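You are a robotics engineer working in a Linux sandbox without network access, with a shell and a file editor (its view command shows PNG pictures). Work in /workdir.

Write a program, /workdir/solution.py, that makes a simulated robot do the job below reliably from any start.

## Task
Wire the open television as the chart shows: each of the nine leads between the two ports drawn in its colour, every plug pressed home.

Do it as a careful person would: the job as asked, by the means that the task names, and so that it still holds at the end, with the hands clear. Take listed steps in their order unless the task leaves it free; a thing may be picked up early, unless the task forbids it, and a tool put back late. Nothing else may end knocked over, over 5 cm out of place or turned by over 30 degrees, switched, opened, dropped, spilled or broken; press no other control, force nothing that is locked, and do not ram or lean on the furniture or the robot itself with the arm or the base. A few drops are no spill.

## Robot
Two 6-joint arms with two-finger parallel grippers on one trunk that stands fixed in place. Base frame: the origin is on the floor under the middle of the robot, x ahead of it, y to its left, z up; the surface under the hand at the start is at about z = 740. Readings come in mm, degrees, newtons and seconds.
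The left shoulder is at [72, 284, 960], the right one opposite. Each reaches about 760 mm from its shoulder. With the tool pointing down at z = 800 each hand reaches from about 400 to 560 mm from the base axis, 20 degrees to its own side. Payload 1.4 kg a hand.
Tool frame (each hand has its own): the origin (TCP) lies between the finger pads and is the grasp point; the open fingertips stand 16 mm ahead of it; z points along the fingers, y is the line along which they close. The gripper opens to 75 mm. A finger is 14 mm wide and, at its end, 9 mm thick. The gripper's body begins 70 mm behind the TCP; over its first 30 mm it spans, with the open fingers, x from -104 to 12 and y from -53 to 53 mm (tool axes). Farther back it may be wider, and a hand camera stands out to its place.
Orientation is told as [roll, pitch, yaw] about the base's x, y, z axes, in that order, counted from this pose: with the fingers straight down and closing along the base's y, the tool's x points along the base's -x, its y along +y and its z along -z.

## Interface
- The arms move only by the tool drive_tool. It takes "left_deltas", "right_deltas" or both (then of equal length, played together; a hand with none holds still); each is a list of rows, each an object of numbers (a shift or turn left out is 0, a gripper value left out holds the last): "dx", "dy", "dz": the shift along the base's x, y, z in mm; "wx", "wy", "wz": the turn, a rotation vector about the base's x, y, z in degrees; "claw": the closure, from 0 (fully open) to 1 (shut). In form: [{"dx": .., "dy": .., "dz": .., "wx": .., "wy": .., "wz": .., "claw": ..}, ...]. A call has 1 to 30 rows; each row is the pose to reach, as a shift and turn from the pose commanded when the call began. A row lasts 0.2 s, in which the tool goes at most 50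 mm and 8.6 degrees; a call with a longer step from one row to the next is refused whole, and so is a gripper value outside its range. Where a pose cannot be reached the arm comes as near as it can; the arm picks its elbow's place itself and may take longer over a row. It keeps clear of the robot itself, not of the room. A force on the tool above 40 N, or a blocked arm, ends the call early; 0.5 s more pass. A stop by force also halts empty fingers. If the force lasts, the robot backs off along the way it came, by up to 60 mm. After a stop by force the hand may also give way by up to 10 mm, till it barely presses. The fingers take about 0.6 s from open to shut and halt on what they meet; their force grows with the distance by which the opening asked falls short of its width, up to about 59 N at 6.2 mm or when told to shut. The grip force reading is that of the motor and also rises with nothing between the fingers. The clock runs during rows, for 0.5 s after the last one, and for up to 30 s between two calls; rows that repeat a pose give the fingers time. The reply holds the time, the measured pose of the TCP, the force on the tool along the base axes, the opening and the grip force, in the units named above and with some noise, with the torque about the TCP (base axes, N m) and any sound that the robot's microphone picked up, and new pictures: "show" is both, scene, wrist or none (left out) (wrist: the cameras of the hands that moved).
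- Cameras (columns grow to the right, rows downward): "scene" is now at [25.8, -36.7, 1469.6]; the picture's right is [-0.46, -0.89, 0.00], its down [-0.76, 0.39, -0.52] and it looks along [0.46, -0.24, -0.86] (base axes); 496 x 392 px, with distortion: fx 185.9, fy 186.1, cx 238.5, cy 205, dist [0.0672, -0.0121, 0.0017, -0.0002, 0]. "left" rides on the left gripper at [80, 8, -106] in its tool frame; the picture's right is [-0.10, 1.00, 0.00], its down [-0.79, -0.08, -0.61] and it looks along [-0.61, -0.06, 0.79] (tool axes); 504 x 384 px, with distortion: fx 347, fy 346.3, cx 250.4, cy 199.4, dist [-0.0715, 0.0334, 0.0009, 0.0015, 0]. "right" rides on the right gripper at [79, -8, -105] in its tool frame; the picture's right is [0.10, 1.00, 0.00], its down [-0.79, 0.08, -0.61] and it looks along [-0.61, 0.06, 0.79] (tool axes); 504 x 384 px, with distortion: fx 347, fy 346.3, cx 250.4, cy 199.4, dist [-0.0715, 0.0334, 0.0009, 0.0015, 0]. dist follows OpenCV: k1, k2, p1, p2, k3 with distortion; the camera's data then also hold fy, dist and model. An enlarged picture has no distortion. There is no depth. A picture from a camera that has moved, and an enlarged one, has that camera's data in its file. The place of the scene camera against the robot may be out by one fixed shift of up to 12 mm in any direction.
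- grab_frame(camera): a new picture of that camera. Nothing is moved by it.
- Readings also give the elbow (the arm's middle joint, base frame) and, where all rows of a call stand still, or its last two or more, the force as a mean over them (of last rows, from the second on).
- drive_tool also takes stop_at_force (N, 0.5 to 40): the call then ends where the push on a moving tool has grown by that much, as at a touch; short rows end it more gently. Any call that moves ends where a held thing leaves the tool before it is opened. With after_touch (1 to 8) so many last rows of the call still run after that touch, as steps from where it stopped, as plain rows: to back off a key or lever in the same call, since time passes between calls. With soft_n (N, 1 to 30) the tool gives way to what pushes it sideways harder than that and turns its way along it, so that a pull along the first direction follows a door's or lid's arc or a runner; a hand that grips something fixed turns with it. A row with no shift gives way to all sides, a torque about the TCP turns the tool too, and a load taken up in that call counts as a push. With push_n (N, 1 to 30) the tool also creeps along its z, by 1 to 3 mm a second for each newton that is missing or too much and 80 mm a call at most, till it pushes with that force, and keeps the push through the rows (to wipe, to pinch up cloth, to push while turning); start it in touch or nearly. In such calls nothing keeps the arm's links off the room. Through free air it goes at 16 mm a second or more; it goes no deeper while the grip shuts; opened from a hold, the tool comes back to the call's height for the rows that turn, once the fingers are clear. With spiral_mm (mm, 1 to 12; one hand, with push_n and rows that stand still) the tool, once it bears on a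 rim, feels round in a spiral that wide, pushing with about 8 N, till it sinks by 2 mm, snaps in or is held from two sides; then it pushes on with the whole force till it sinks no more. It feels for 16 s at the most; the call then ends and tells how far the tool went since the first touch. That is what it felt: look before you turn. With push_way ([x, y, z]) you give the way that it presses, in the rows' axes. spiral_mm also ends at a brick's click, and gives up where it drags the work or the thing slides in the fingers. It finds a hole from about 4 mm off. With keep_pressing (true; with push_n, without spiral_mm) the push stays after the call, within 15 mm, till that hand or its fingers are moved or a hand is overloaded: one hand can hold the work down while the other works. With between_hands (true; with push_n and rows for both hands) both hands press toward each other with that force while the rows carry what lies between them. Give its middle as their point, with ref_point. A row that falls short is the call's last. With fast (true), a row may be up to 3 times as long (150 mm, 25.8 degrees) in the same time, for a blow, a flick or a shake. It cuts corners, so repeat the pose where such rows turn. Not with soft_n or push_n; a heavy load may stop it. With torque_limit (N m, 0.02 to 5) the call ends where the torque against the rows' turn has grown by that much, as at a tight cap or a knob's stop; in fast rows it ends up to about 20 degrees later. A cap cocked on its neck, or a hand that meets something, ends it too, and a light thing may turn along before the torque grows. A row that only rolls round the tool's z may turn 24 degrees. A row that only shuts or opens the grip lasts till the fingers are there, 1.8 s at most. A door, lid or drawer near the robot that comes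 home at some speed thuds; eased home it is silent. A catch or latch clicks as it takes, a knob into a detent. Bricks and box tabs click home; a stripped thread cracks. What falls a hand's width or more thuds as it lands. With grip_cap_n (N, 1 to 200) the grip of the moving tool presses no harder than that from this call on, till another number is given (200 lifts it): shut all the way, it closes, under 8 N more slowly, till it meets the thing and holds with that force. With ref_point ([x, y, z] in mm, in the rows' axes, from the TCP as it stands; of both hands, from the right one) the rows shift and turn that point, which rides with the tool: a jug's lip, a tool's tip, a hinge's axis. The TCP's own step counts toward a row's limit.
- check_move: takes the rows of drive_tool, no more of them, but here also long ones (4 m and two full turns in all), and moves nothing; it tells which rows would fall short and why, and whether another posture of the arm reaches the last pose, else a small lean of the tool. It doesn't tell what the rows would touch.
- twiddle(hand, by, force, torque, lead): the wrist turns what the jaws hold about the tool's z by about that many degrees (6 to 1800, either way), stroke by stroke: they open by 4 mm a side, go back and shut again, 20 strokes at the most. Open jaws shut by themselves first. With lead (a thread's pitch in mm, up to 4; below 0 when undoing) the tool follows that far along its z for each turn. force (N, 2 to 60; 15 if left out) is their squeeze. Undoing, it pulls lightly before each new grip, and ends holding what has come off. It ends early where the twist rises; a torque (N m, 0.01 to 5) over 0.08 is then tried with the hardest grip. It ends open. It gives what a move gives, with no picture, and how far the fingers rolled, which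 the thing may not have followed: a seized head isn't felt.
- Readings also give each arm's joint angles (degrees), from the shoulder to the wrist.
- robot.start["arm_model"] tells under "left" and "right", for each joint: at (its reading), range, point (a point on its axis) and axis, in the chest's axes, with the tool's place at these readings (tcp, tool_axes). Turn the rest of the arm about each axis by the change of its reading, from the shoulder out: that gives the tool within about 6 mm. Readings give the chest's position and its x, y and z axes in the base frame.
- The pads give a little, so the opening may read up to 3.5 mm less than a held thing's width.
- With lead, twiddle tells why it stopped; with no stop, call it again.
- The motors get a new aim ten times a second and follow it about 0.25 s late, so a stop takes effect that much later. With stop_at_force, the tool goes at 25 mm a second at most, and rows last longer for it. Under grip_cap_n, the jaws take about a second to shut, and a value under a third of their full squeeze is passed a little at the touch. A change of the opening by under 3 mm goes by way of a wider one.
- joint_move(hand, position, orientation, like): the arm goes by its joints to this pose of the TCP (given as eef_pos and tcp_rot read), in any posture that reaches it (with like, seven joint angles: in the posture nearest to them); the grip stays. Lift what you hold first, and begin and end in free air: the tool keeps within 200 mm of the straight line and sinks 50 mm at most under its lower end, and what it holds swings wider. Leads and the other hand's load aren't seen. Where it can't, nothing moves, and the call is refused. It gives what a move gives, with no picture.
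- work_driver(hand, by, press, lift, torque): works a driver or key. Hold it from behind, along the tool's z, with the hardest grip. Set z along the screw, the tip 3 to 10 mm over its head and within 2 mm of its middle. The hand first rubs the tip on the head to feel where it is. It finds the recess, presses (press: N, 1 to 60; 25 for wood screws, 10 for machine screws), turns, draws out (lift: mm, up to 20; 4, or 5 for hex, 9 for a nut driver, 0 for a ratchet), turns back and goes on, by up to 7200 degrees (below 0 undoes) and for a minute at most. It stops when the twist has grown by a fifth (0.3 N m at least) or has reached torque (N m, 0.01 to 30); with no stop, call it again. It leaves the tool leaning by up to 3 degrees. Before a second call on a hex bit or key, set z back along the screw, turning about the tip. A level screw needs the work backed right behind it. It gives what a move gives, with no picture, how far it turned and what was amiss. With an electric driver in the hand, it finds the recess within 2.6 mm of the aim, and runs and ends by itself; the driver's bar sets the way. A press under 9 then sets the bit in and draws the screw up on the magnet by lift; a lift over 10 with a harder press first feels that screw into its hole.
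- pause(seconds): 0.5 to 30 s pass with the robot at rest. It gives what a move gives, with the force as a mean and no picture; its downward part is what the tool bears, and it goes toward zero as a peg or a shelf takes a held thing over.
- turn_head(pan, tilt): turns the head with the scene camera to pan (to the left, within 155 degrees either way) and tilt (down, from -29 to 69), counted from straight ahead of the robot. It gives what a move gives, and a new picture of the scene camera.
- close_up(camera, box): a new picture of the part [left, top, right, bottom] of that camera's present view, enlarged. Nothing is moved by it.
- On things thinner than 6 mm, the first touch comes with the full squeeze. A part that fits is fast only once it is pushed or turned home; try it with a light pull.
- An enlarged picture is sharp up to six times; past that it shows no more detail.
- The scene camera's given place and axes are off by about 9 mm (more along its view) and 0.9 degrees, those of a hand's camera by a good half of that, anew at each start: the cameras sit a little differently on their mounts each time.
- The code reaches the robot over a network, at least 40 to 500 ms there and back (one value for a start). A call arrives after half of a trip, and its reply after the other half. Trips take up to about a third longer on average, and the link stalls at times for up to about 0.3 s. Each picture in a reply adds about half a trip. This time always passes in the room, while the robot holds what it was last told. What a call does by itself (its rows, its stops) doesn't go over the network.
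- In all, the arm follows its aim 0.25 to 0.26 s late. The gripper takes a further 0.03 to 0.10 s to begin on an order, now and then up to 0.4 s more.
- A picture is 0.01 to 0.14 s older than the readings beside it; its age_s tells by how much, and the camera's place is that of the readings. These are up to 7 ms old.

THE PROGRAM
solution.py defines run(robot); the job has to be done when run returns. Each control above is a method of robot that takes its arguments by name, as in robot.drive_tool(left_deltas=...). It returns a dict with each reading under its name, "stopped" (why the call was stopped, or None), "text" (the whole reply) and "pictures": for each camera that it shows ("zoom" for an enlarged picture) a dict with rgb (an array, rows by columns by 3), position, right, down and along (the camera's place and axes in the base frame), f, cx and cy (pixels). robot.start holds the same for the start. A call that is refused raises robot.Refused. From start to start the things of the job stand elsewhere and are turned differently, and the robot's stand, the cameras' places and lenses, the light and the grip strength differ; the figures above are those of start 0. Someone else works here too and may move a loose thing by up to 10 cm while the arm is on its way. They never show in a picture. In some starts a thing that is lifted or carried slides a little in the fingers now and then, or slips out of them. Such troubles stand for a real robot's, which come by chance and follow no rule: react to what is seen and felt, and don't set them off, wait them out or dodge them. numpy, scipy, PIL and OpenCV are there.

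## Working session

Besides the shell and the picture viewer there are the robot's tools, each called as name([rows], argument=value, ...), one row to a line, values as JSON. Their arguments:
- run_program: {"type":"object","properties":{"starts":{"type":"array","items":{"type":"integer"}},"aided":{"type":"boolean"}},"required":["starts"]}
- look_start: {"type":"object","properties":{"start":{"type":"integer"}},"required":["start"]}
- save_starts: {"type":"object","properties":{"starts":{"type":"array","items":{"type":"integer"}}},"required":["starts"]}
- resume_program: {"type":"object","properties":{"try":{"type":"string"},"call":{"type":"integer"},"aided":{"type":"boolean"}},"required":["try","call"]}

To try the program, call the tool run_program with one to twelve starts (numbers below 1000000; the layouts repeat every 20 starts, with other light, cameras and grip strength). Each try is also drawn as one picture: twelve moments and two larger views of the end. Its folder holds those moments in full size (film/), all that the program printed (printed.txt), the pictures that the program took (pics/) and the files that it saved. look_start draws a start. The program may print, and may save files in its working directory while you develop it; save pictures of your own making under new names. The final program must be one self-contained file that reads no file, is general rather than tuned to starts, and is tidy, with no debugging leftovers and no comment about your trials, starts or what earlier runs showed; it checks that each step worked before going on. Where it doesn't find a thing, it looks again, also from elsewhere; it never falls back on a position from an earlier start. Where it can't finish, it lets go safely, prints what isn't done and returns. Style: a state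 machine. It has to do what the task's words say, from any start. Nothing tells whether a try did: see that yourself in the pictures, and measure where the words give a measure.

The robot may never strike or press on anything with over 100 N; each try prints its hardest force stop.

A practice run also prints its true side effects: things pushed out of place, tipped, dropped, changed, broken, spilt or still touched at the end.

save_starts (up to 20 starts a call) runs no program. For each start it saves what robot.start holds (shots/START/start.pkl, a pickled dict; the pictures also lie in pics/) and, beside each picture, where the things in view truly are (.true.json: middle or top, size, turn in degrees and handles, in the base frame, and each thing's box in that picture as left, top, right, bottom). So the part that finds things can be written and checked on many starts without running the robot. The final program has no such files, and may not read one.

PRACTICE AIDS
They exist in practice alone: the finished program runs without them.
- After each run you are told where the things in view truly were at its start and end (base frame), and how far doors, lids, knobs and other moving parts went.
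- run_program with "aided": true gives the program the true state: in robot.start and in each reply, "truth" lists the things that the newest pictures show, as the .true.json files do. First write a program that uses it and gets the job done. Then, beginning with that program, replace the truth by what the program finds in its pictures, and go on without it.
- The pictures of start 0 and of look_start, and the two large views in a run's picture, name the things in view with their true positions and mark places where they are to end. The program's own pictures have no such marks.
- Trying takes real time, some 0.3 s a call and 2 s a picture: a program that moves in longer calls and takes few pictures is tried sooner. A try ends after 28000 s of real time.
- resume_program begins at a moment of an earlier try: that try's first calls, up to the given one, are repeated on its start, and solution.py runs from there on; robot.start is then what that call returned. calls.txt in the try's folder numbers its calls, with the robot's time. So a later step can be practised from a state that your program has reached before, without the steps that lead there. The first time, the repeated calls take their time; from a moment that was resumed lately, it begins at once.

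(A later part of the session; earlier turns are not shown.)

View /workdir/dev/a.png

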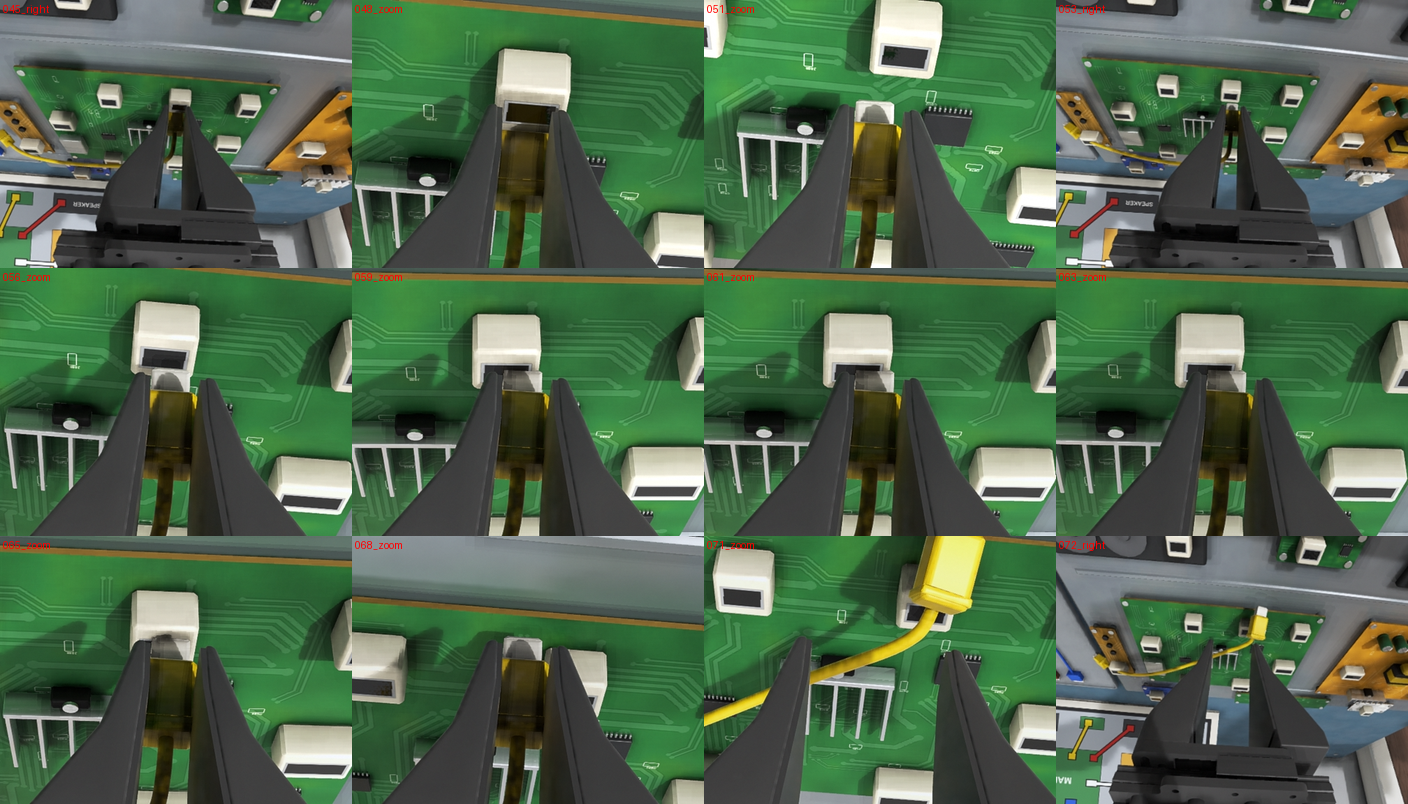

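```bash
cd /workdir; ls; ls dev; wc -l dev/*.py; ls runs
```

```text
dev
pics
runs
shots
solution.py
start0
a.png
all.py
b.png
ba0.pkl
ba0.py
ba1.pkl
ba1.py
dv.py
e1.py
e10.py
e11.py
e12.py
e13.py
e2.py
e3.py
e4.py
e5.py
e6.py
e7.py
e8.py
e9.py
ecommon.py
fing.py
fing2.py
fitrect.py
kin0.py
lay.py
lib.py
m.py
m0.png
m12.png
m18.png
m6.png
mk.sh
mont.py
ortho.py
p0_dbg.py
p1_geom.py
p2_tv.py
p3_plug.py
p4_hand.py
p5_arm.py
t.py
v.sh
    9 dev/all.py
   53 dev/ba0.py
   57 dev/ba1.py
   20 dev/dv.py
   16 dev/e1.py
   17 dev/e10.py
   23 dev/e11.py
   21 dev/e12.py
   13 dev/e13.py
   19 dev/e2.py
   21 dev/e3.py
   15 dev/e4.py
   26 dev/e5.py
   10 dev/e6.py
   15 dev/e7.py
   21 dev/e8.py
   20 dev/e9.py
   67 dev/ecommon.py
   29 dev/fing.py
   59 dev/fing2.py
   29 dev/fitrect.py
   17 dev/kin0.py
   15 dev/lay.py
   83 dev/lib.py
   17 dev/m.py
   10 dev/mont.py
   19 dev/ortho.py
   17 dev/p0_dbg.py
  239 dev/p1_geom.py
   82 dev/p2_tv.py
   81 dev/p3_plug.py
   64 dev/p4_hand.py
  120 dev/p5_arm.py
   24 dev/t.py
 1348 total
002_start1
003_start0
004_start0
005_start0
006_start0
007_start0
008_start0
009_start0
010_start0
011_start0
012_start0
013_start0
014_start0
015_start0
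016_start0
017_start0
018_start0
018_start2
018_start3
019_start0
```

```bash
cd /workdir/dev; cat p0_dbg.py p1_geom.py p2_tv.py
```

```text
import numpy as np
np.set_printoptions(precision=1,suppress=True,linewidth=200)
def show(T): return np.r_[T[:3,3],turn_of(T[:3,:3])].round(1)
def showd(T): return np.r_[T[:3,3],turn_of(T[:3,:3]@DOWN)].round(1)
_LOG=None
def P(*a):
    global _LOG
    if _LOG is None: _LOG=open('log.txt','w')
    print(*a,file=_LOG,flush=True)
def log(*a):
    if a[0]=='  drive':
        _,arm,n,o,r=a
        extra=[l for l in r['text'].split('\n') if not l.startswith(('left_','right_','chest','head pan','clock','left joints','right joints','Picture','picture')) and l.strip()]
        P(f"  #{getattr(arm.rig,'calls',0)} {arm.name[0]} t={r['clock']:.0f} n={n}",showd(arm.tool()),'F',arm.get('force'),'w',arm.get('grip_width'),arm.get('grip_force'),' | '.join(extra)[:200])
    else: P(*a)
def truth(r,name):
    P('   truth',[(t['centre'],t['yaw'],t.get('tilt')) for t in r.get('truth',[]) if t['name']==name])
import cv2
import numpy as np
from scipy.spatial.transform import Rotation

# ---------------------------------------------------------------- geometry
# Poses are 4 x 4 matrices; lengths are in mm and angles in degrees.

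UP = np.array([0.0, 0.0, 1.0])


def pose(p=(0, 0, 0), R=None):
    T = np.eye(4)
    T[:3, 3] = p
    if R is not None:
        T[:3, :3] = R
    return T


def turn(vector):
    """The rotation matrix of a rotation vector."""
    return Rotation.from_rotvec(np.radians(vector)).as_matrix()


def turn_of(R):
    return np.degrees(Rotation.from_matrix(R).as_rotvec())


def rx(a):
    c, s = np.cos(np.radians(a)), np.sin(np.radians(a))
    return np.array([[1, 0, 0], [0, c, -s], [0, s, c]])


def ry(a):
    c, s = np.cos(np.radians(a)), np.sin(np.radians(a))
    return np.array([[c, 0, s], [0, 1, 0], [-s, 0, c]])


def rz(a):
    c, s = np.cos(np.radians(a)), np.sin(np.radians(a))
    return np.array([[c, -s, 0], [s, c, 0], [0, 0, 1]])


def inv(T):
    return pose(-T[:3, :3].T @ T[:3, 3], T[:3, :3].T)


def apply(T, points):
    return np.asarray(points, float) @ T[:3, :3].T + T[:3, 3]


def norm(v):
    return np.linalg.norm(v, axis=-1)


def unit(v):
    v = np.asarray(v, float)
    return v / np.maximum(norm(v), 1e-9)[..., None]


def heading(v):
    return np.degrees(np.arctan2(v[1], v[0]))


def wrap(a):
    return (a + 180) % 360 - 180


def lattice(*axes):
    """All combinations of the given values, one to a row."""
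    return np.stack(np.meshgrid(*axes, indexing="ij"), -1).reshape(-1, len(axes)).astype(float)


def span(reach, step):
    return np.arange(-round(reach / step), round(reach / step) + 1) * step


def nudge(x, about):
    """The motion that shifts by x[:3] and turns by x[3:] about a point."""
    R = turn(x[3:])
    return pose(about - R @ about + x[:3], R)


class Picture:
    """A picture with its camera, whose pose is T."""

    def __init__(self, data):
        self.rgb = np.asarray(data["rgb"])
        self.size = np.array(self.rgb.shape[1::-1])
        axes = np.column_stack([data["right"], data["down"], data["along"]])
        self.T = pose(data["position"], Rotation.from_matrix(axes).as_matrix())
        self.f = np.array([data["f"], data.get("fy", data["f"])], float)
        self.c = np.array([data["cx"], data["cy"]], float)
        self.dist = np.array(data.get("dist", np.zeros(5)), float)
        self.log = np.log(cv2.GaussianBlur(self.rgb.astype(np.float32), (0, 0), 0.7) + 12)
        self.mask = np.zeros(self.rgb.shape[:2], np.uint8)

    @property
    def eye(self):
        return self.T[:3, 3]

    def project(self, points):
        q = (np.asarray(points, float) - self.eye) @ self.T[:3, :3]
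        depth = np.maximum(q[..., 2], 1e-3)
        x, y = np.clip(q[..., 0] / depth, -2, 2), np.clip(q[..., 1] / depth, -2, 2)
        if self.dist.any():
            k1, k2, p1, p2, k3 = self.dist
            r = x * x + y * y
            g = 1 + r * (k1 + r * (k2 + r * k3))
            x, y = x * g + 2 * p1 * x * y + p2 * (r + 2 * x * x), y * g + p1 * (r + 2 * y * y) + 2 * p2 * x * y
        return np.stack([x, y], -1) * self.f + self.c

    def rays(self, pixels):
        xy = (np.asarray(pixels, float).reshape(-1, 2) - self.c) / self.f
        if self.dist.any():
            xy = cv2.undistortPointsIter(xy[:, None], np.eye(3), self.dist, None, None, (3, 30, 1e-8))[:, 0]
        return unit(np.c_[xy, np.ones(len(xy))] @ self.T[:3, :3].T)

    def on_plane(self, pixels, frame, z):
        """Where the pixels' rays meet the level z of a frame, in that frame."""
        eye, rays = apply(inv(frame), self.eye), self.rays(pixels) @ frame[:3, :3]
        return eye + rays * ((z - eye[2]) / np.minimum(rays[:, 2:], -1e-3))

    def inside(self, uv, margin=0):
        return ((uv >= margin) & (uv <= self.size - 1 - margin)).all(-1)

    def hide(self, points, margin=0):
        """Marks what lies behind the convex body of these points as not to be used."""
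        hull = cv2.convexHull(np.round(self.project(points)).astype(np.int32))
        cv2.fillConvexPoly(self.mask, hull, 1)
        if margin:
            cv2.polylines(self.mask, [hull], True, 1, 2 * margin)

    def shows(self, uv, margin=0):
        return self.inside(uv, margin) & (sample(self.mask, uv) == 0)


def sample(image, uv):
    """The image's values at pixels of any array shape."""
    flat = np.asarray(uv, np.float32).reshape(-1, 2)
    count, width = len(flat), 1024
    flat = np.concatenate([flat, np.zeros((-count % width or width, 2), np.float32)]).reshape(-1, width, 2)
    out = cv2.remap(image, flat, None, cv2.INTER_LINEAR, borderMode=cv2.BORDER_REPLICATE)
    return out.reshape(-1, *image.shape[2:])[:count].reshape(uv.shape[:-1] + image.shape[2:])


class Edges:
    """Points on a model's edges: place, tangent, outward direction and the step in log colour from outside to inside."""

    def __init__(self):
        self.rows = []

    def line(self, a, b, out, step, gap, trim=0.0):
        a, b = np.array(a, float), np.array(b, float)
        length = norm(b - a) - 2 * trim
        count = max(int(round(length / gap)), 1)
        for k in range(count):
            along = trim + length * (k + 0.5) / count
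            self.rows.append(np.r_[a + unit(b - a) * along, unit(b - a), out, step])

    def rectangle(self, x0, x1, y0, y1, z, step, gap, trim):
        self.line((x0, y0, z), (x0, y1, z), (-1, 0, 0), step, gap, trim)
        self.line((x1, y0, z), (x1, y1, z), (1, 0, 0), step, gap, trim)
        self.line((x0, y0, z), (x1, y0, z), (0, -1, 0), step, gap, trim)
        self.line((x0, y1, z), (x1, y1, z), (0, 1, 0), step, gap, trim)

    def done(self):
        return np.array(self.rows)


def edge_pixels(pic, T, edges):
    """The pixels of a model's edge points and their outward normals in the picture."""
    P = apply(T, edges[:, :3])
    uv = pic.project(P)
    along = unit(pic.project(P + 0.2 * edges[:, 3:6] @ T[:3, :3].T) - uv)
    normal = along[:, ::-1] * [1, -1]
    outward = pic.project(P + 0.2 * edges[:, 6:9] @ T[:3, :3].T) - uv
    return uv, normal * np.where((normal * outward).sum(1) < 0, -1, 1)[:, None]


def contrast(change, step):
    """How strongly a change of log colour goes the expected way; with a step of zero, any way counts."""
    return np.where(step.any(-1), (change * step).sum(-1), 0.5 * norm(change))


def seek_edges(pic, uv, normal, step, reach):
    """Looks along each normal for the expected colour step. Gives the offset in pixels and the step's strength."""
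    offsets = np.arange(-reach - 2, reach + 3.0)
    side = normal[:, None, ::-1] * [1, -1]
    line = uv[:, None] + offsets[None, :, None] * normal[:, None]
    colours = sum(sample(pic.log, line + k * side) for k in (-1, 0, 1)) / 3
    slope = contrast(colours[:, :-2] - colours[:, 2:], step[:, None])
    near = 1 - 0.5 * (offsets[2:-2] / (reach + 1)) ** 2
    peak = (slope[:, 1:-1] >= slope[:, :-2]) & (slope[:, 1:-1] >= slope[:, 2:])
    best = (np.where(peak, np.sqrt(np.maximum(slope[:, 1:-1], 0)), 0) * near).argmax(1)
    rows = np.arange(len(uv))
    a, b, c = slope[rows, best], slope[rows, best + 1], slope[rows, best + 2]
    fine = np.clip(0.5 * (a - c) / np.minimum(a - 2 * b + c, -1e-6), -0.5, 0.5)
    return offsets[best + 2] + fine, np.where(peak[rows, best], b, 0)


def score_shifts(pic, T, edges, shifts, gap, cap=0.3):
    """How well a model's edges fit the picture at each shift of its pose T, probing a gap of pixels to both sides."""
    normal = edge_pixels(pic, T, edges)[1]
    uv = pic.project(apply(T, edges[:, :3]) + shifts[:, None])
    change = sample(pic.log, uv - gap * normal) - sample(pic.log, uv + gap * normal)
    return (np.clip(contrast(change, edges[:, 9:12]), -cap, cap) * pic.inside(uv)).mean(1) / cap


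def fit_edges(pic, T, edges, spread, reaches, about=None, prior=None, floor=0.06):
    """Moves a model's pose T till its edges lie on those of the picture.

    spread: how far each of the six freedoms (in the model's axes, turns about a point) may be from
    the prior. Gives the pose, the share of the edge points that fit, and each freedom's uncertainty.
    """
    about = edges[:, :3].mean(0) if about is None else np.array(about, float)
    prior = T if prior is None else prior
    spread = np.maximum(np.array(spread, float), 1e-3)
    share, doubt = 0.0, spread
    for reach in reaches:
        uv, normal = edge_pixels(pic, T, edges)
        use = pic.shows(uv, 3)
        if use.sum() < 6:
            return T, 0.0, spread
        uv, normal, part = uv[use], normal[use], edges[use]
        miss, strength = seek_edges(pic, uv, normal, part[:, 9:12], reach)
        moved = [pic.project(apply(T @ nudge(d, about), part[:, :3])) for d in 0.05 * np.eye(6)]
        J = np.stack([((m - uv) * normal).sum(1) / 0.05 for m in moved], 1)
        weight = np.clip(strength / floor - 1, 0, 1)
        away = inv(prior) @ T
        away = np.r_[apply(away, about) - about, turn_of(away[:3, :3])]
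        x, noise = np.zeros(6), max(reach / 2.5, 1.0)
        for scale in (2.0, 1.4, 1.0, 0.7, 0.5, 0.5):
            w = weight / (1 + ((miss - J @ x) / (scale * noise)) ** 2) ** 2 / noise ** 2
            H = J.T @ (J * w[:, None]) + np.diag(spread ** -2.0)
            x = np.linalg.solve(H, J.T @ (w * miss) - away / spread ** 2)
        T = T @ nudge(x, about)
        share = float((weight * (abs(miss - J @ x) < 1.5 * noise)).mean())
        doubt = np.sqrt(np.diag(np.linalg.inv(H)))
    return T, share, doubt


# ---------------------------------------------------------------- the television
# The set's frame: x away from its speakers' edge, y along that edge, z = 0 at the ports' tops.

BOARD_Z = -11.5
GREEN, AMBER, BLUE = (-0.45, 0.75, -0.3), (0.55, 0.15, -0.7), (-0.55, -0.15, 0.7)
BLACK, WHITE = (-0.33, -0.33, -0.33), (0.33, 0.33, 0.33)
BOARDS = [  # x from, x to, y from, y to, z, colour against the chassis
    (54.2, 184.2, -54, 116, BOARD_Z, GREEN),
    (54, 184.5, 155.8, 306, BOARD_Z, AMBER),
    (201, 229.5, 222.6, 279, BOARD_Z, WHITE),
    (200.5, 230.5, 56, 186, BOARD_Z, GREEN),
    (201.5, 230.3, -69, -19, BOARD_Z, BLUE),
    (92, 176.4, -94, -70, BOARD_Z, AMBER),
    (-17, 9, 62, 114, BOARD_Z, GREEN),
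    (-19.2, 19.2, -88.2, 16, -13.5, BLACK),
    (-19.2, 19.2, 153.8, 258, -13.5, BLACK),
    (-16.3, 16.3, 268.5, 324.5, -13.5, BLACK),
]
SOCKETS = np.array([  # x, y and the width of the plug that fits
    (0, 0, 11), (-4, 80, 11), (0, 170, 11), (0, 286, 14), (70, 6, 11), (70, 52, 11),
    (70, 98, 11), (70, 284, 14), (104, -36, 14), (124, 98, 18), (124, 174, 18), (152, -82, 14),
    (168, -6, 14), (168, 58, 18), (166, 284, 11), (215, -50, 14), (215, 128, 18), (215, 244, 11),
], float)
SLOT_DEPTH, SLOT_PLAY = 5.6, 2.4  # a slot's size along x; how much narrower than its plug's body it is


def board_edges():
    edges = Edges()
    for *outline, colour in BOARDS:
        edges.rectangle(*outline, colour, gap=7, trim=3)
    return edges.done()


def slot_edges(sockets, gap=2.5):
    edges = Edges()
    for x, y, width in sockets:
        a, b = SLOT_DEPTH / 2 + 0.25, (width - SLOT_PLAY) / 2 + 0.25
        edges.rectangle(x - a, x + a, y - b, y + b, 0, BLACK, gap, trim=0.8)
    return edges.done()


BOARD_EDGES = board_edges()
SET_EDGES = np.vstack([BOARD_EDGES, slot_edges(SOCKETS)])


def search_set(pic, T, reach, yaws):
    """Slides and turns the set in its own plane to where the boards' colours fit best."""
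    cell, low, high = 2.0, np.array([-25.0, -100.0]), np.array([237.0, 330.0])
    shape = tuple(((high - low) / cell).astype(int))
    model = np.zeros((*shape, 3), np.float32)
    for x0, x1, y0, y1, _, colour in BOARDS:
        (i0, j0), (i1, j1) = np.round((np.array([[x0, y0], [x1, y1]]) - low) / cell).astype(int)
        model[i0:i1, j0:j1] = colour

    def detail(image):
        return cv2.GaussianBlur(image, (0, 0), 1) - cv2.GaussianBlur(image, (0, 0), 5)

    model, pad = detail(model), int(reach / cell)
    i, j = np.meshgrid(np.arange(-pad, shape[0] + pad), np.arange(-pad, shape[1] + pad), indexing="ij")
    grid = np.dstack([low[0] + (i + 0.5) * cell, low[1] + (j + 0.5) * cell, np.full(i.shape, BOARD_Z)])
    pivot = np.append((low + high) / 2, 0)
    best = -np.inf, T
    for yaw in yaws:
        turned = T @ nudge(np.array([0, 0, 0, 0, 0, yaw], float), pivot)
        uv = pic.project(apply(turned, grid))
        seen = pic.shows(uv).astype(np.uint8)
        flat = np.clip(detail(sample(pic.log, uv)), -0.2, 0.2) * cv2.erode(seen, np.ones((5, 5), np.uint8))[..., None]
        score = cv2.matchTemplate(flat, model, cv2.TM_CCORR)
        a, b = np.unravel_index(score.argmax(), score.shape)
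        if score[a, b] > best[0]:
            best = score[a, b], turned @ pose([(a - pad) * cell, (b - pad) * cell, 0])
    return best[1]


def locate_set(pic, T, reach=30, yaws=(-6, -3, 0, 3, 6), spread=(20, 20, 15, 4, 4, 5)):
    """The set's pose from one picture and a guess T, with the share of its edges that fit and its uncertainty."""
    start = search_set(pic, T, reach, yaws)
    about = pic.on_plane(pic.c * [1, 0.7], start, 0)[0]
    rough = fit_edges(pic, start, BOARD_EDGES, spread, (12, 8, 5), about)[0]
    return fit_edges(pic, rough, SET_EDGES, spread, (4, 3, 2), about, prior=start)
```

```bash
cd /workdir/dev; cat p3_plug.py p4_hand.py p5_arm.py
```

```text
# ---------------------------------------------------------------- plugs
# A plug's frame: the origin at the tip of its tongue, z the way it goes in, y along its width.

TONGUE, PLUG_LENGTH, PLUG_THICKNESS = 7.0, 24.0, 9.0
COLOURS = {
    "yellow": (225, 195, 45), "blue": (45, 75, 175), "brown": (100, 55, 40),
    "green": (35, 135, 55), "white": (200, 200, 198), "pink": (215, 95, 150),
    "purple": (115, 50, 170), "red": (190, 35, 35), "orange": (220, 105, 30),
}


def chroma(log):
    return log - np.mean(log, axis=-1, keepdims=True)


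def hue_of(colour):
    """The direction in log colour in which a lead stands out."""
    return np.array(WHITE) if colour == "white" else unit(chroma(np.log(np.array(COLOURS[colour]) + 12.0)))


def slab(x, y, z, bevel=0.0):
    """The corners of a level rectangle about the z axis, with its corners cut off."""
    return np.vstack([lattice([-x, x], [bevel - y, y - bevel], [z]), lattice([bevel - x, x - bevel], [-y, y], [z])])


def plug_parts(width):
    """The corners of a plug's body, collar and tongue."""
    x, y = PLUG_THICKNESS / 2, width / 2
    body = np.vstack([slab(x - 0.7, y - 0.7, -7), slab(x, y, -7.7, 0.7), slab(x, y, -23.3, 0.7), slab(x - 0.7, y - 0.7, -24)])
    collar = np.vstack([slab(x + 0.3, y + 0.3, -22, 0.3), slab(x + 0.3, y + 0.3, -23.3, 0.3)])
    tongue = np.vstack([slab(2.5, y - 1.5, -7), slab(2.5, y - 1.5, -1.2), slab(1.7, y - 2.3, 0)])
    return body, collar, tongue


def plug_edges(pic, T, colour, width, gap=1.0):
    """The outline of a plug as the picture's camera sees it at the pose T."""
    eye = apply(inv(T), pic.eye)
    parts = plug_parts(width)
    pixels = [pic.project(apply(T, part)).astype(np.float32) for part in parts]
    rings = [cv2.convexHull(uv, returnPoints=False)[:, 0] for uv in pixels]
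    from_behind = eye[2] < -TONGUE
    covers = ([1] if from_behind else [1, 2], [0], [0] if from_behind else [])
    hue, rows = hue_of(colour), []
    for k, (part, ring) in enumerate(zip(parts, rings)):
        for a, b in zip(part[ring], part[np.roll(ring, -1)]):
            count = int(norm(b - a) / gap - 0.2)
            out = unit(np.cross(b - a, a - eye))
            out = out * np.sign(out @ (a - part.mean(0)))
            for point in a + np.outer(np.arange(count) + 0.5, b - a) / max(count, 1):
                uv = pic.project(apply(T, point))
                within = [cv2.pointPolygonTest(pixels[j][rings[j]], tuple(uv), False) > 0 for j in range(3)]
                if any(within[j] for j in covers[k]) or (point[2] < -21 and abs(point[1]) < 2.5):
                    continue
                step = hue if k < 2 else -hue * within[0]
                if colour == "white" and (k == 2 or within[2]):
                    step = np.zeros(3)
                rows.append(np.r_[point, unit(b - a), out, step])
    return np.array(rows)


def fit_plug(pic, guesses, shifts, colour, width, spread):
    """Tries each pose at each shift and refines the best ones. Gives the pose, how well it fits (0 to 1) and its doubt."""
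    scale = pic.f[0] / norm(guesses[0][:3, 3] - pic.eye)
    ranked = []
    for T in guesses:
        edges = plug_edges(pic, T, colour, width, 1.5)
        edges = edges[pic.shows(pic.project(apply(T, edges[:, :3]))) | (edges[:, 2] > -TONGUE)]
        score = score_shifts(pic, T, edges, shifts, max(0.8 * scale, 1.2))
        ranked.append((score.max(), pose(shifts[score.argmax()]) @ T))
    ranked.sort(key=lambda item: -item[0])
    best = None
    for _, start in ranked[:3]:
        T = start
        for reach in (1.2, 0.7, 0.35):
            edges = plug_edges(pic, T, colour, width)
            T, share, doubt = fit_edges(pic, T, edges, spread, [max(round(reach * scale), 2)] * 2, (0, 0, -12), start, 0.04)
        if best is None or share > best[1]:
            best = T, share, doubt
    return best


# ---------------------------------------------------------------- the hand and the arm's reach

DOWN = np.diag([-1.0, 1.0, -1.0])  # the tool's axes with the fingers straight down
SIDES = {"left": 1, "right": -1}
OPENING = 75.0
FINGERTIP = 16.0
FINGER = np.array([  # the corners of a finger as it shows, in the tool frame, y counted from its inner face
    (6.75, 0, 13.2), (6.75, 2.25, 13.2), (7.2, 6.7, -13.7), (7.9, 21.4, -50.6), (-7.3, 0, 13.2), (-44.3, 0, -38.1),
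    (-7.3, 2.25, 13.2), (6.4, 23, -60), (6.4, 0, -60), (-60, 0, -60), (-60, 10, -60), (7.2, 0, -13.7),
])
PALM = lattice([-104, 14], [-62, 62], [-100, -60])
JOINT_LOW = np.array([-148, -88, 13.8, -88, 2, -118.0])
JOINT_HIGH = np.array([173, 118, 175, 88, 178, 118.0])


def finger(side, opening):
    return (FINGER + [0, opening / 2, 0]) * [1, side, 1]


def finger_edges(opening):
    edges = Edges()
    for side in (-1, 1):
        tip, outer, knee, shoulder, back, rear = finger(side, opening)[:6]
        edges.line(outer, knee, (0, side, 0), BLACK, 3, 1.5)
        edges.line(knee, knee + 0.75 * (shoulder - knee), (0, side, 0), BLACK, 4, 3)
        edges.line(tip, outer, (1, 0, 1), BLACK, 0.55)
        edges.line(back, back + 0.6 * (rear - back), (0, -side, 0), BLACK, 5, 2)
    return edges.done()


def find_mount(pic, tool, opening):
    """The hand camera's pose in the tool frame, from where the open fingers show in its picture."""
    edges = finger_edges(opening)
    shifts = lattice(span(16, 1), span(10, 1), span(17, 1))
    best = shifts[score_shifts(pic, tool, edges, shifts @ tool[:3, :3].T, 1.5).argmax()]
    T, share, _ = fit_edges(pic, tool @ pose(best), edges, (4, 4, 4, 0.4, 0.4, 0.4), (3, 2, 2))
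    return inv(T) @ pic.T, share


def joints_for(hand, T):
    """The six joint angles that give the tool this pose in the base frame, or None."""
    s, R = SIDES[hand], T[:3, :3]
    wrist = T[:3, 3] - 166.3 * R[:, 2] - 44 * R[:, 0] - [60, 300 * s, 960]
    yaw = heading(wrist)
    z = rz(-yaw) @ R[:, 2]
    pitch, lean = np.degrees(np.arctan2(-z[0], -z[2])), np.degrees(np.arcsin(np.clip(z[1], -1, 1)))
    roll = heading((rx(-lean) @ ry(-pitch) @ rz(-yaw) @ R @ DOWN)[:, 0])
    joint = rz(-yaw) @ wrist + ry(pitch) @ [0, 0, 74] - [20, 0, 0]
    upper, fore = 264, np.hypot(245, 60)
    cosine = (joint @ joint - upper ** 2 - fore ** 2) / (2 * upper * fore)
    if abs(cosine) > 1:
        return None
    bend = np.arccos(cosine)
    shoulder = np.degrees(np.arctan2(joint[0], joint[2]) - np.arctan2(fore * np.sin(bend), upper + fore * cosine))
    elbow = np.degrees(bend + np.arctan2(60, 245))
    return np.array([-s * yaw, shoulder, elbow, pitch - shoulder - elbow + 180, 90 + s * lean, s * roll])


def joint_margin(hand, T):
    """How many degrees the joint nearest to its end has left at this pose."""
    q = joints_for(hand, T)
    return -90.0 if q is None else float(np.minimum(q - JOINT_LOW, JOINT_HIGH - q).min())


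# ---------------------------------------------------------------- moving and looking

class Rig:
    """The robot, its latest readings, and the pose of its base in the set's frame."""

    def __init__(self, robot):
        self.robot, self.reply, self.base = robot, robot.start, np.eye(4)
        self.arms = {name: Arm(self, name) for name in SIDES}

    def call(self, control, **arguments):
        reply = getattr(self.robot, control)(**arguments)
        if "clock" in reply:
            self.reply = reply
        return reply

    def picture(self, camera, box=None):
        """A new picture, enlarged if a box is given, with its camera as the robot reads it."""
        if box is None:
            return Picture(self.call("grab_frame", camera=camera)["pictures"][camera])
        return Picture(self.call("close_up", camera=camera, box=[int(round(v)) for v in box])["pictures"]["zoom"])


def box_round(pic, points, most=6.0):
    """The part of a picture, in its proportions, that holds these points."""
    uv = pic.project(points)
    low, high = uv.min(0), uv.max(0)
    half = pic.size / 2 * np.clip(((high - low) / pic.size).max(), 1 / most, 1)
    centre = np.clip((low + high) / 2, half, pic.size - half)
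    return np.r_[centre - half, centre + half]


class Arm:
    """One arm. Its poses are in the set's frame: the readings, corrected by what its camera saw last."""

    def __init__(self, rig, name):
        self.rig, self.name = rig, name
        self.shift, self.tilt = np.zeros(3), np.eye(3)
        self.camera = Picture(rig.reply["pictures"][name])
        self.told_mount = inv(self.read()) @ self.camera.T
        self.mount, self.mount_share = find_mount(self.camera, self.read(), self.get("grip_width"))

    def get(self, reading):
        return np.array(self.rig.reply[f"{self.name}_{reading}"], float)

    def read(self):
        return pose(self.get("eef_pos"), Rotation.from_euler("xyz", self.get("tcp_rot"), degrees=True).as_matrix() @ DOWN)

    def corrected(self, read):
        return self.rig.base @ pose(read[:3, 3] + self.shift, self.tilt @ read[:3, :3])

    def as_read(self, T):
        T = inv(self.rig.base) @ T
        return pose(T[:3, 3] - self.shift, self.tilt.T @ T[:3, :3])

    def tool(self):
        return self.corrected(self.read())

    def look(self, points=None):
        """A picture of the hand's camera, enlarged round the points if any are given, with the hand masked."""
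        self.camera.T = self.tool() @ self.mount
        pic = self.rig.picture(self.name, None if points is None else box_round(self.camera, points))
        tool = self.corrected(pic.T @ inv(self.told_mount))
        pic.T = tool @ self.mount
        for side in (-1, 1):
            pic.hide(apply(tool, finger(side, self.get("grip_width"))), int(pic.f[0] / 170))
        pic.hide(apply(tool, PALM))
        return pic

    def correct(self, motion):
        """Takes it that the tool's true pose is this motion of the one believed so far."""
        true, read = inv(self.rig.base) @ motion @ self.tool(), self.read()
        self.shift, self.tilt = true[:3, 3] - read[:3, 3], true[:3, :3] @ read[:3, :3].T

    def sight_set(self, held=None):
        """Corrects the readings by a picture of the set. Gives the picture, or None if the set didn't fit."""
        pic = self.look()
        if held is not None:
            pic.hide(apply(self.tool() @ held, plug_parts(18)[0]), 2)
        T, share, doubt = locate_set(pic, np.eye(4))
        log("sight", show(inv(self.tool()) @ inv(T) @ self.tool()), round(share, 2), doubt)
        if share < 0.6:
            return None
        self.correct(inv(T))
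        pic.T = inv(T) @ pic.T
        return pic

    def drive(self, rows, **options):
        reply = self.rig.call("drive_tool", **{f"{self.name}_deltas": rows}, **options)
        log("  drive", self, len(rows), options, reply)
        return reply

    def move(self, *goals, opening=None, step=40.0, rest=0, **options):
        """Goes through the poses along straight lines."""
        start = last = self.read()
        steps = []
        for goal in map(self.as_read, goals):
            shift, spin = goal[:3, 3] - last[:3, 3], turn_of(goal[:3, :3] @ last[:3, :3].T)
            count = int(max(norm(shift) / step, norm(spin) / 7.5)) + 1
            steps += [pose(last[:3, 3] + k * shift, turn(k * spin) @ last[:3, :3]) for k in np.arange(1, count + 1) / count]
            last = goal
        steps += [last] * rest
        while steps:
            batch, steps = steps[:30], steps[30:]
            rows = [dict(zip(("dx", "dy", "dz", "wx", "wy", "wz"),
                             map(float, np.r_[T[:3, 3] - start[:3, 3], turn_of(T[:3, :3] @ start[:3, :3].T)]))) for T in batch]
            if opening is not None:
                rows[0]["claw"] = 1 - opening / OPENING
            reply, start = self.drive(rows, **options), batch[-1]
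            if reply["stopped"]:
                break
        return reply

    def shift_by(self, shift, **options):
        return self.move(pose(shift) @ self.tool(), **options)

    def grip(self, opening, force=None):
        self.drive([{"claw": 1 - opening / OPENING}], **({} if force is None else {"grip_cap_n": force}))
        return self.get("grip_width")
```

```bash
cd /workdir/dev; cat ecommon.py e12.py mk.sh v.sh all.py
```

```text
def setup(robot):
    rig=Rig(robot);L,R=rig.arms['left'],rig.arms['right']
    L.move(pose([300,250,1000],DOWN),pose([100,580,1000],DOWN))
    rig.call('turn_head',pan=-5,tilt=62)
    pic=rig.picture('scene')
    T,share,d=locate_set(pic,pose([270,-20,788]),reach=120,yaws=span(12,3),spread=(20,20,10,1,1,5))
    log('set',show(T),share);rig.base=inv(T)
    return rig,L,R
_call=Rig.call
def call(self,control,**k):
    self.calls=getattr(self,'calls',0)+1
    self.last=_call(self,control,**k);return self.last
Rig.call=call
def tr(rig,col,i=0):
    ts=[t for t in rig.last.get('truth',[]) if t['name']==col+' plug']
    return sorted(ts,key=lambda t:t['centre'][0])[min(i,len(ts)-1)] if ts else None
def trs(rig,col): return [(t['centre'],t['yaw'],t['tilt']) for t in rig.last.get('truth',[]) if t['name']==col+' plug']
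DATA=[]
def zoomhand(arm,col=None,w=None):
    pic=arm.look(apply(arm.tool(),lattice([-20,16],[-16,16],[0,38])))
    if col:
        DATA.append(dict(n=arm.rig.calls,col=col,w=w,mount=arm.mount,tool=arm.tool(),truth=trs(arm.rig,col),opening=float(arm.get('grip_width')),rgb=pic.rgb,f=pic.f,c=pic.c))
        import pickle;pickle.dump(DATA,open('data.pkl','wb'));log('   zoom',arm.rig.calls,trs(arm.rig,col))
    return pic
def pick(arm,P,col,w,lean=25,force=2,u=5,side=0):
    def grasp(P):
        a=unit(P[:3,2]*[1,1,0]);yaw=heading(-a)
        R=rz(yaw)@ry(lean)@DOWN
        return pose(apply(P,[0,side,-15.5])-u*a-[0,0,4.5],R)@pose([7.3,0,-FINGERTIP])
    arm.move(pose([0,0,50])@grasp(P),opening=w+8)
    for h,reach in ((50,22),(18,6)):
        pic=arm.look(apply(P,lattice([0],[-reach-12,reach+12],[-24-reach,reach])))
        G=[pose(P[:3,3],rz(a)@P[:3,:3]) for a in (-6,0,6)]
        P,sh,d=fit_plug(pic,G,lattice(span(reach,1.),span(reach,1.),[-8,0,8] if h>20 else [0]),col,w,(10,10,10,3,3,3))
        log('plug',P[:3,3],heading(P[:3,2]),round(sh,2))
        arm.move(pose([0,0,16 if h>20 else 10])@grasp(P))
    arm.move(pose([0,0,10])@grasp(P))
    arm.move(pose([0,0,-6])@grasp(P),step=5)
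    arm.grip(0,force)
    T=arm.tool();low=apply(T,lattice([-7.3,7],[0],[16]))[:,2].min()
    a=unit(P[:3,2]*[1,1,0]);c=apply(P,[0,0,-12]);log('floor by touch',low,'by sight',c[2]-4.5);c[2]=low+4.5
    H=inv(T)@pose(c+12*a,rz(heading(-a))@ry(-90)@rz(180))
    al=np.degrees(np.arctan2(H[0,2],H[2,2]));H=pose(H[:3,3]*[1,0,1],ry(al));log('H',show(H))
    zoomhand(arm,col,w)
    arm.shift_by([0,0,60])
    return H
def settle(arm,G,tol=1.0,n=4):
    for k in range(n):
        arm.move(G)
        if norm(arm.tool()[:3,3]-G[:3,3])<tol: break
def pivot(R,H,col,w,S,lean,stop=4):
    rig=R.rig
    def tip_at(p,Rm): return pose(np.array(p)-Rm@H[:3,3],Rm)
    R.move(tip_at(S+[13,0,8],lean));R.sight_set(H);zoomhand(R,col,w)
    R.move(tip_at(S+[13,0,-2],lean))
    R.move(tip_at(S+[13,0,-9],lean),step=3)
    R.shift_by([-8,0,0],step=2)
    for k in range(9):
        zoomhand(R,col,w);t=tr(rig,col)
        if t['tilt']<stop: break
        R.shift_by([-min(4,t['tilt']/4),0,0.3],step=2)
    R.sight_set(H);F=R.tool();log('flush',showd(F))
    R.shift_by([10,0,0]);R.grip(0,200)
    zoomhand(R,col,w)
    R.shift_by([0,0,24]);zoomhand(R,col,w)
    return F
def run(robot):
    rig,L,R=setup(robot)
    R.move(pose([100,0,110],DOWN));R.sight_set()
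    col,w='yellow',11
    P=pose([10,-147,-38],ry(-90))
    H=pick(R,P,col,w,side=-2)
    S=np.array([70,52,0.]);lean=ry(-20)@DOWN
    R.move(pose([60,-60,90],lean),pose(S+[10,0,60],lean));R.sight_set(H)
    F=pivot(R,H,col,w,S,lean)
    G=pose([-11,0,16],np.eye(3))@pose(F[:3,3],lean)
    G[1,3]=52
    R.move(G);R.sight_set(H);settle(R,G);zoomhand(R,col,w)
    r=R.drive([{}]*2,push_n=15,push_way=[0,0,-1],spiral_mm=4)
    zoomhand(R,col,w)
    r=R.drive([{}]*6,push_n=25,push_way=[0,0,-1])
    zoomhand(R,col,w)
    R.shift_by([0,0,12],step=3);zoomhand(R,col,w)
    R.shift_by([0,0,10],step=3);zoomhand(R,col,w)
    R.shift_by([0,0,10],step=3);zoomhand(R,col,w)
    R.grip(25);R.shift_by([0,0,30]);zoomhand(R,col,w)
    R.look()
#!/bin/bash
cd /workdir/dev; cat p[0-8]_*.py "$@" > ../solution.py; python -c "import ast;ast.parse(open('../solution.py').read())"
#!/bin/bash
# v.sh run cols scale pics...
cd /workdir; d=$(ls -d runs/$1*); cols=$2; sc=$3; shift 3
python - $d $cols $sc "$@" <<'P'
import sys,glob
from PIL import Image,ImageDraw
d,cols,sc=sys.argv[1],int(sys.argv[2]),float(sys.argv[3]);al=sorted(glob.glob(d+'/pics/*.png'));fs=[]
for a in sys.argv[4:]:
    if a.startswith('t'): fs+=al[-int(a[1:]):]
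    elif '-' in a: lo,hi=map(int,a.split('-'));fs+=[f for f in al if lo<=int(f.split('/')[-1].split('_')[0])<=hi]
    else: fs+=[f for f in al if int(f.split('/')[-1].split('_')[0])==int(a)]
w,h=int(504*sc),int(384*sc);W=Image.new('RGB',(w*cols,h*((len(fs)+cols-1)//cols)))
for i,f in enumerate(fs):
    im=Image.open(f).convert('RGB').resize((w,h),Image.LANCZOS);ImageDraw.Draw(im).text((3,3),f.split('/')[-1][:-4],fill='red');W.paste(im,(w*(i%cols),h*(i//cols)))
W.save('dev/a.png')
P
import glob,os
for _f in sorted(glob.glob(os.path.dirname(os.path.abspath(__file__))+'/p[0-8]_*.py')): exec(compile(open(_f).read(),_f,'exec'))
from dv import load,mont,pickle,rpy2R,json
np.set_printoptions(precision=2,suppress=True,linewidth=170)
def show(T): return np.r_[T[:3,3],turn_of(T[:3,:3])].round(2)
def dots(pic,P,k=1,col=(255,0,0),im=None):
    im=cv2.resize(pic.rgb,None,fx=k,fy=k,interpolation=cv2.INTER_CUBIC) if im is None else im
    for u in pic.project(P): cv2.circle(im,tuple(((u+.5)*k*16-8).astype(int)),12,col,-1,cv2.LINE_AA,4)
    return im
```

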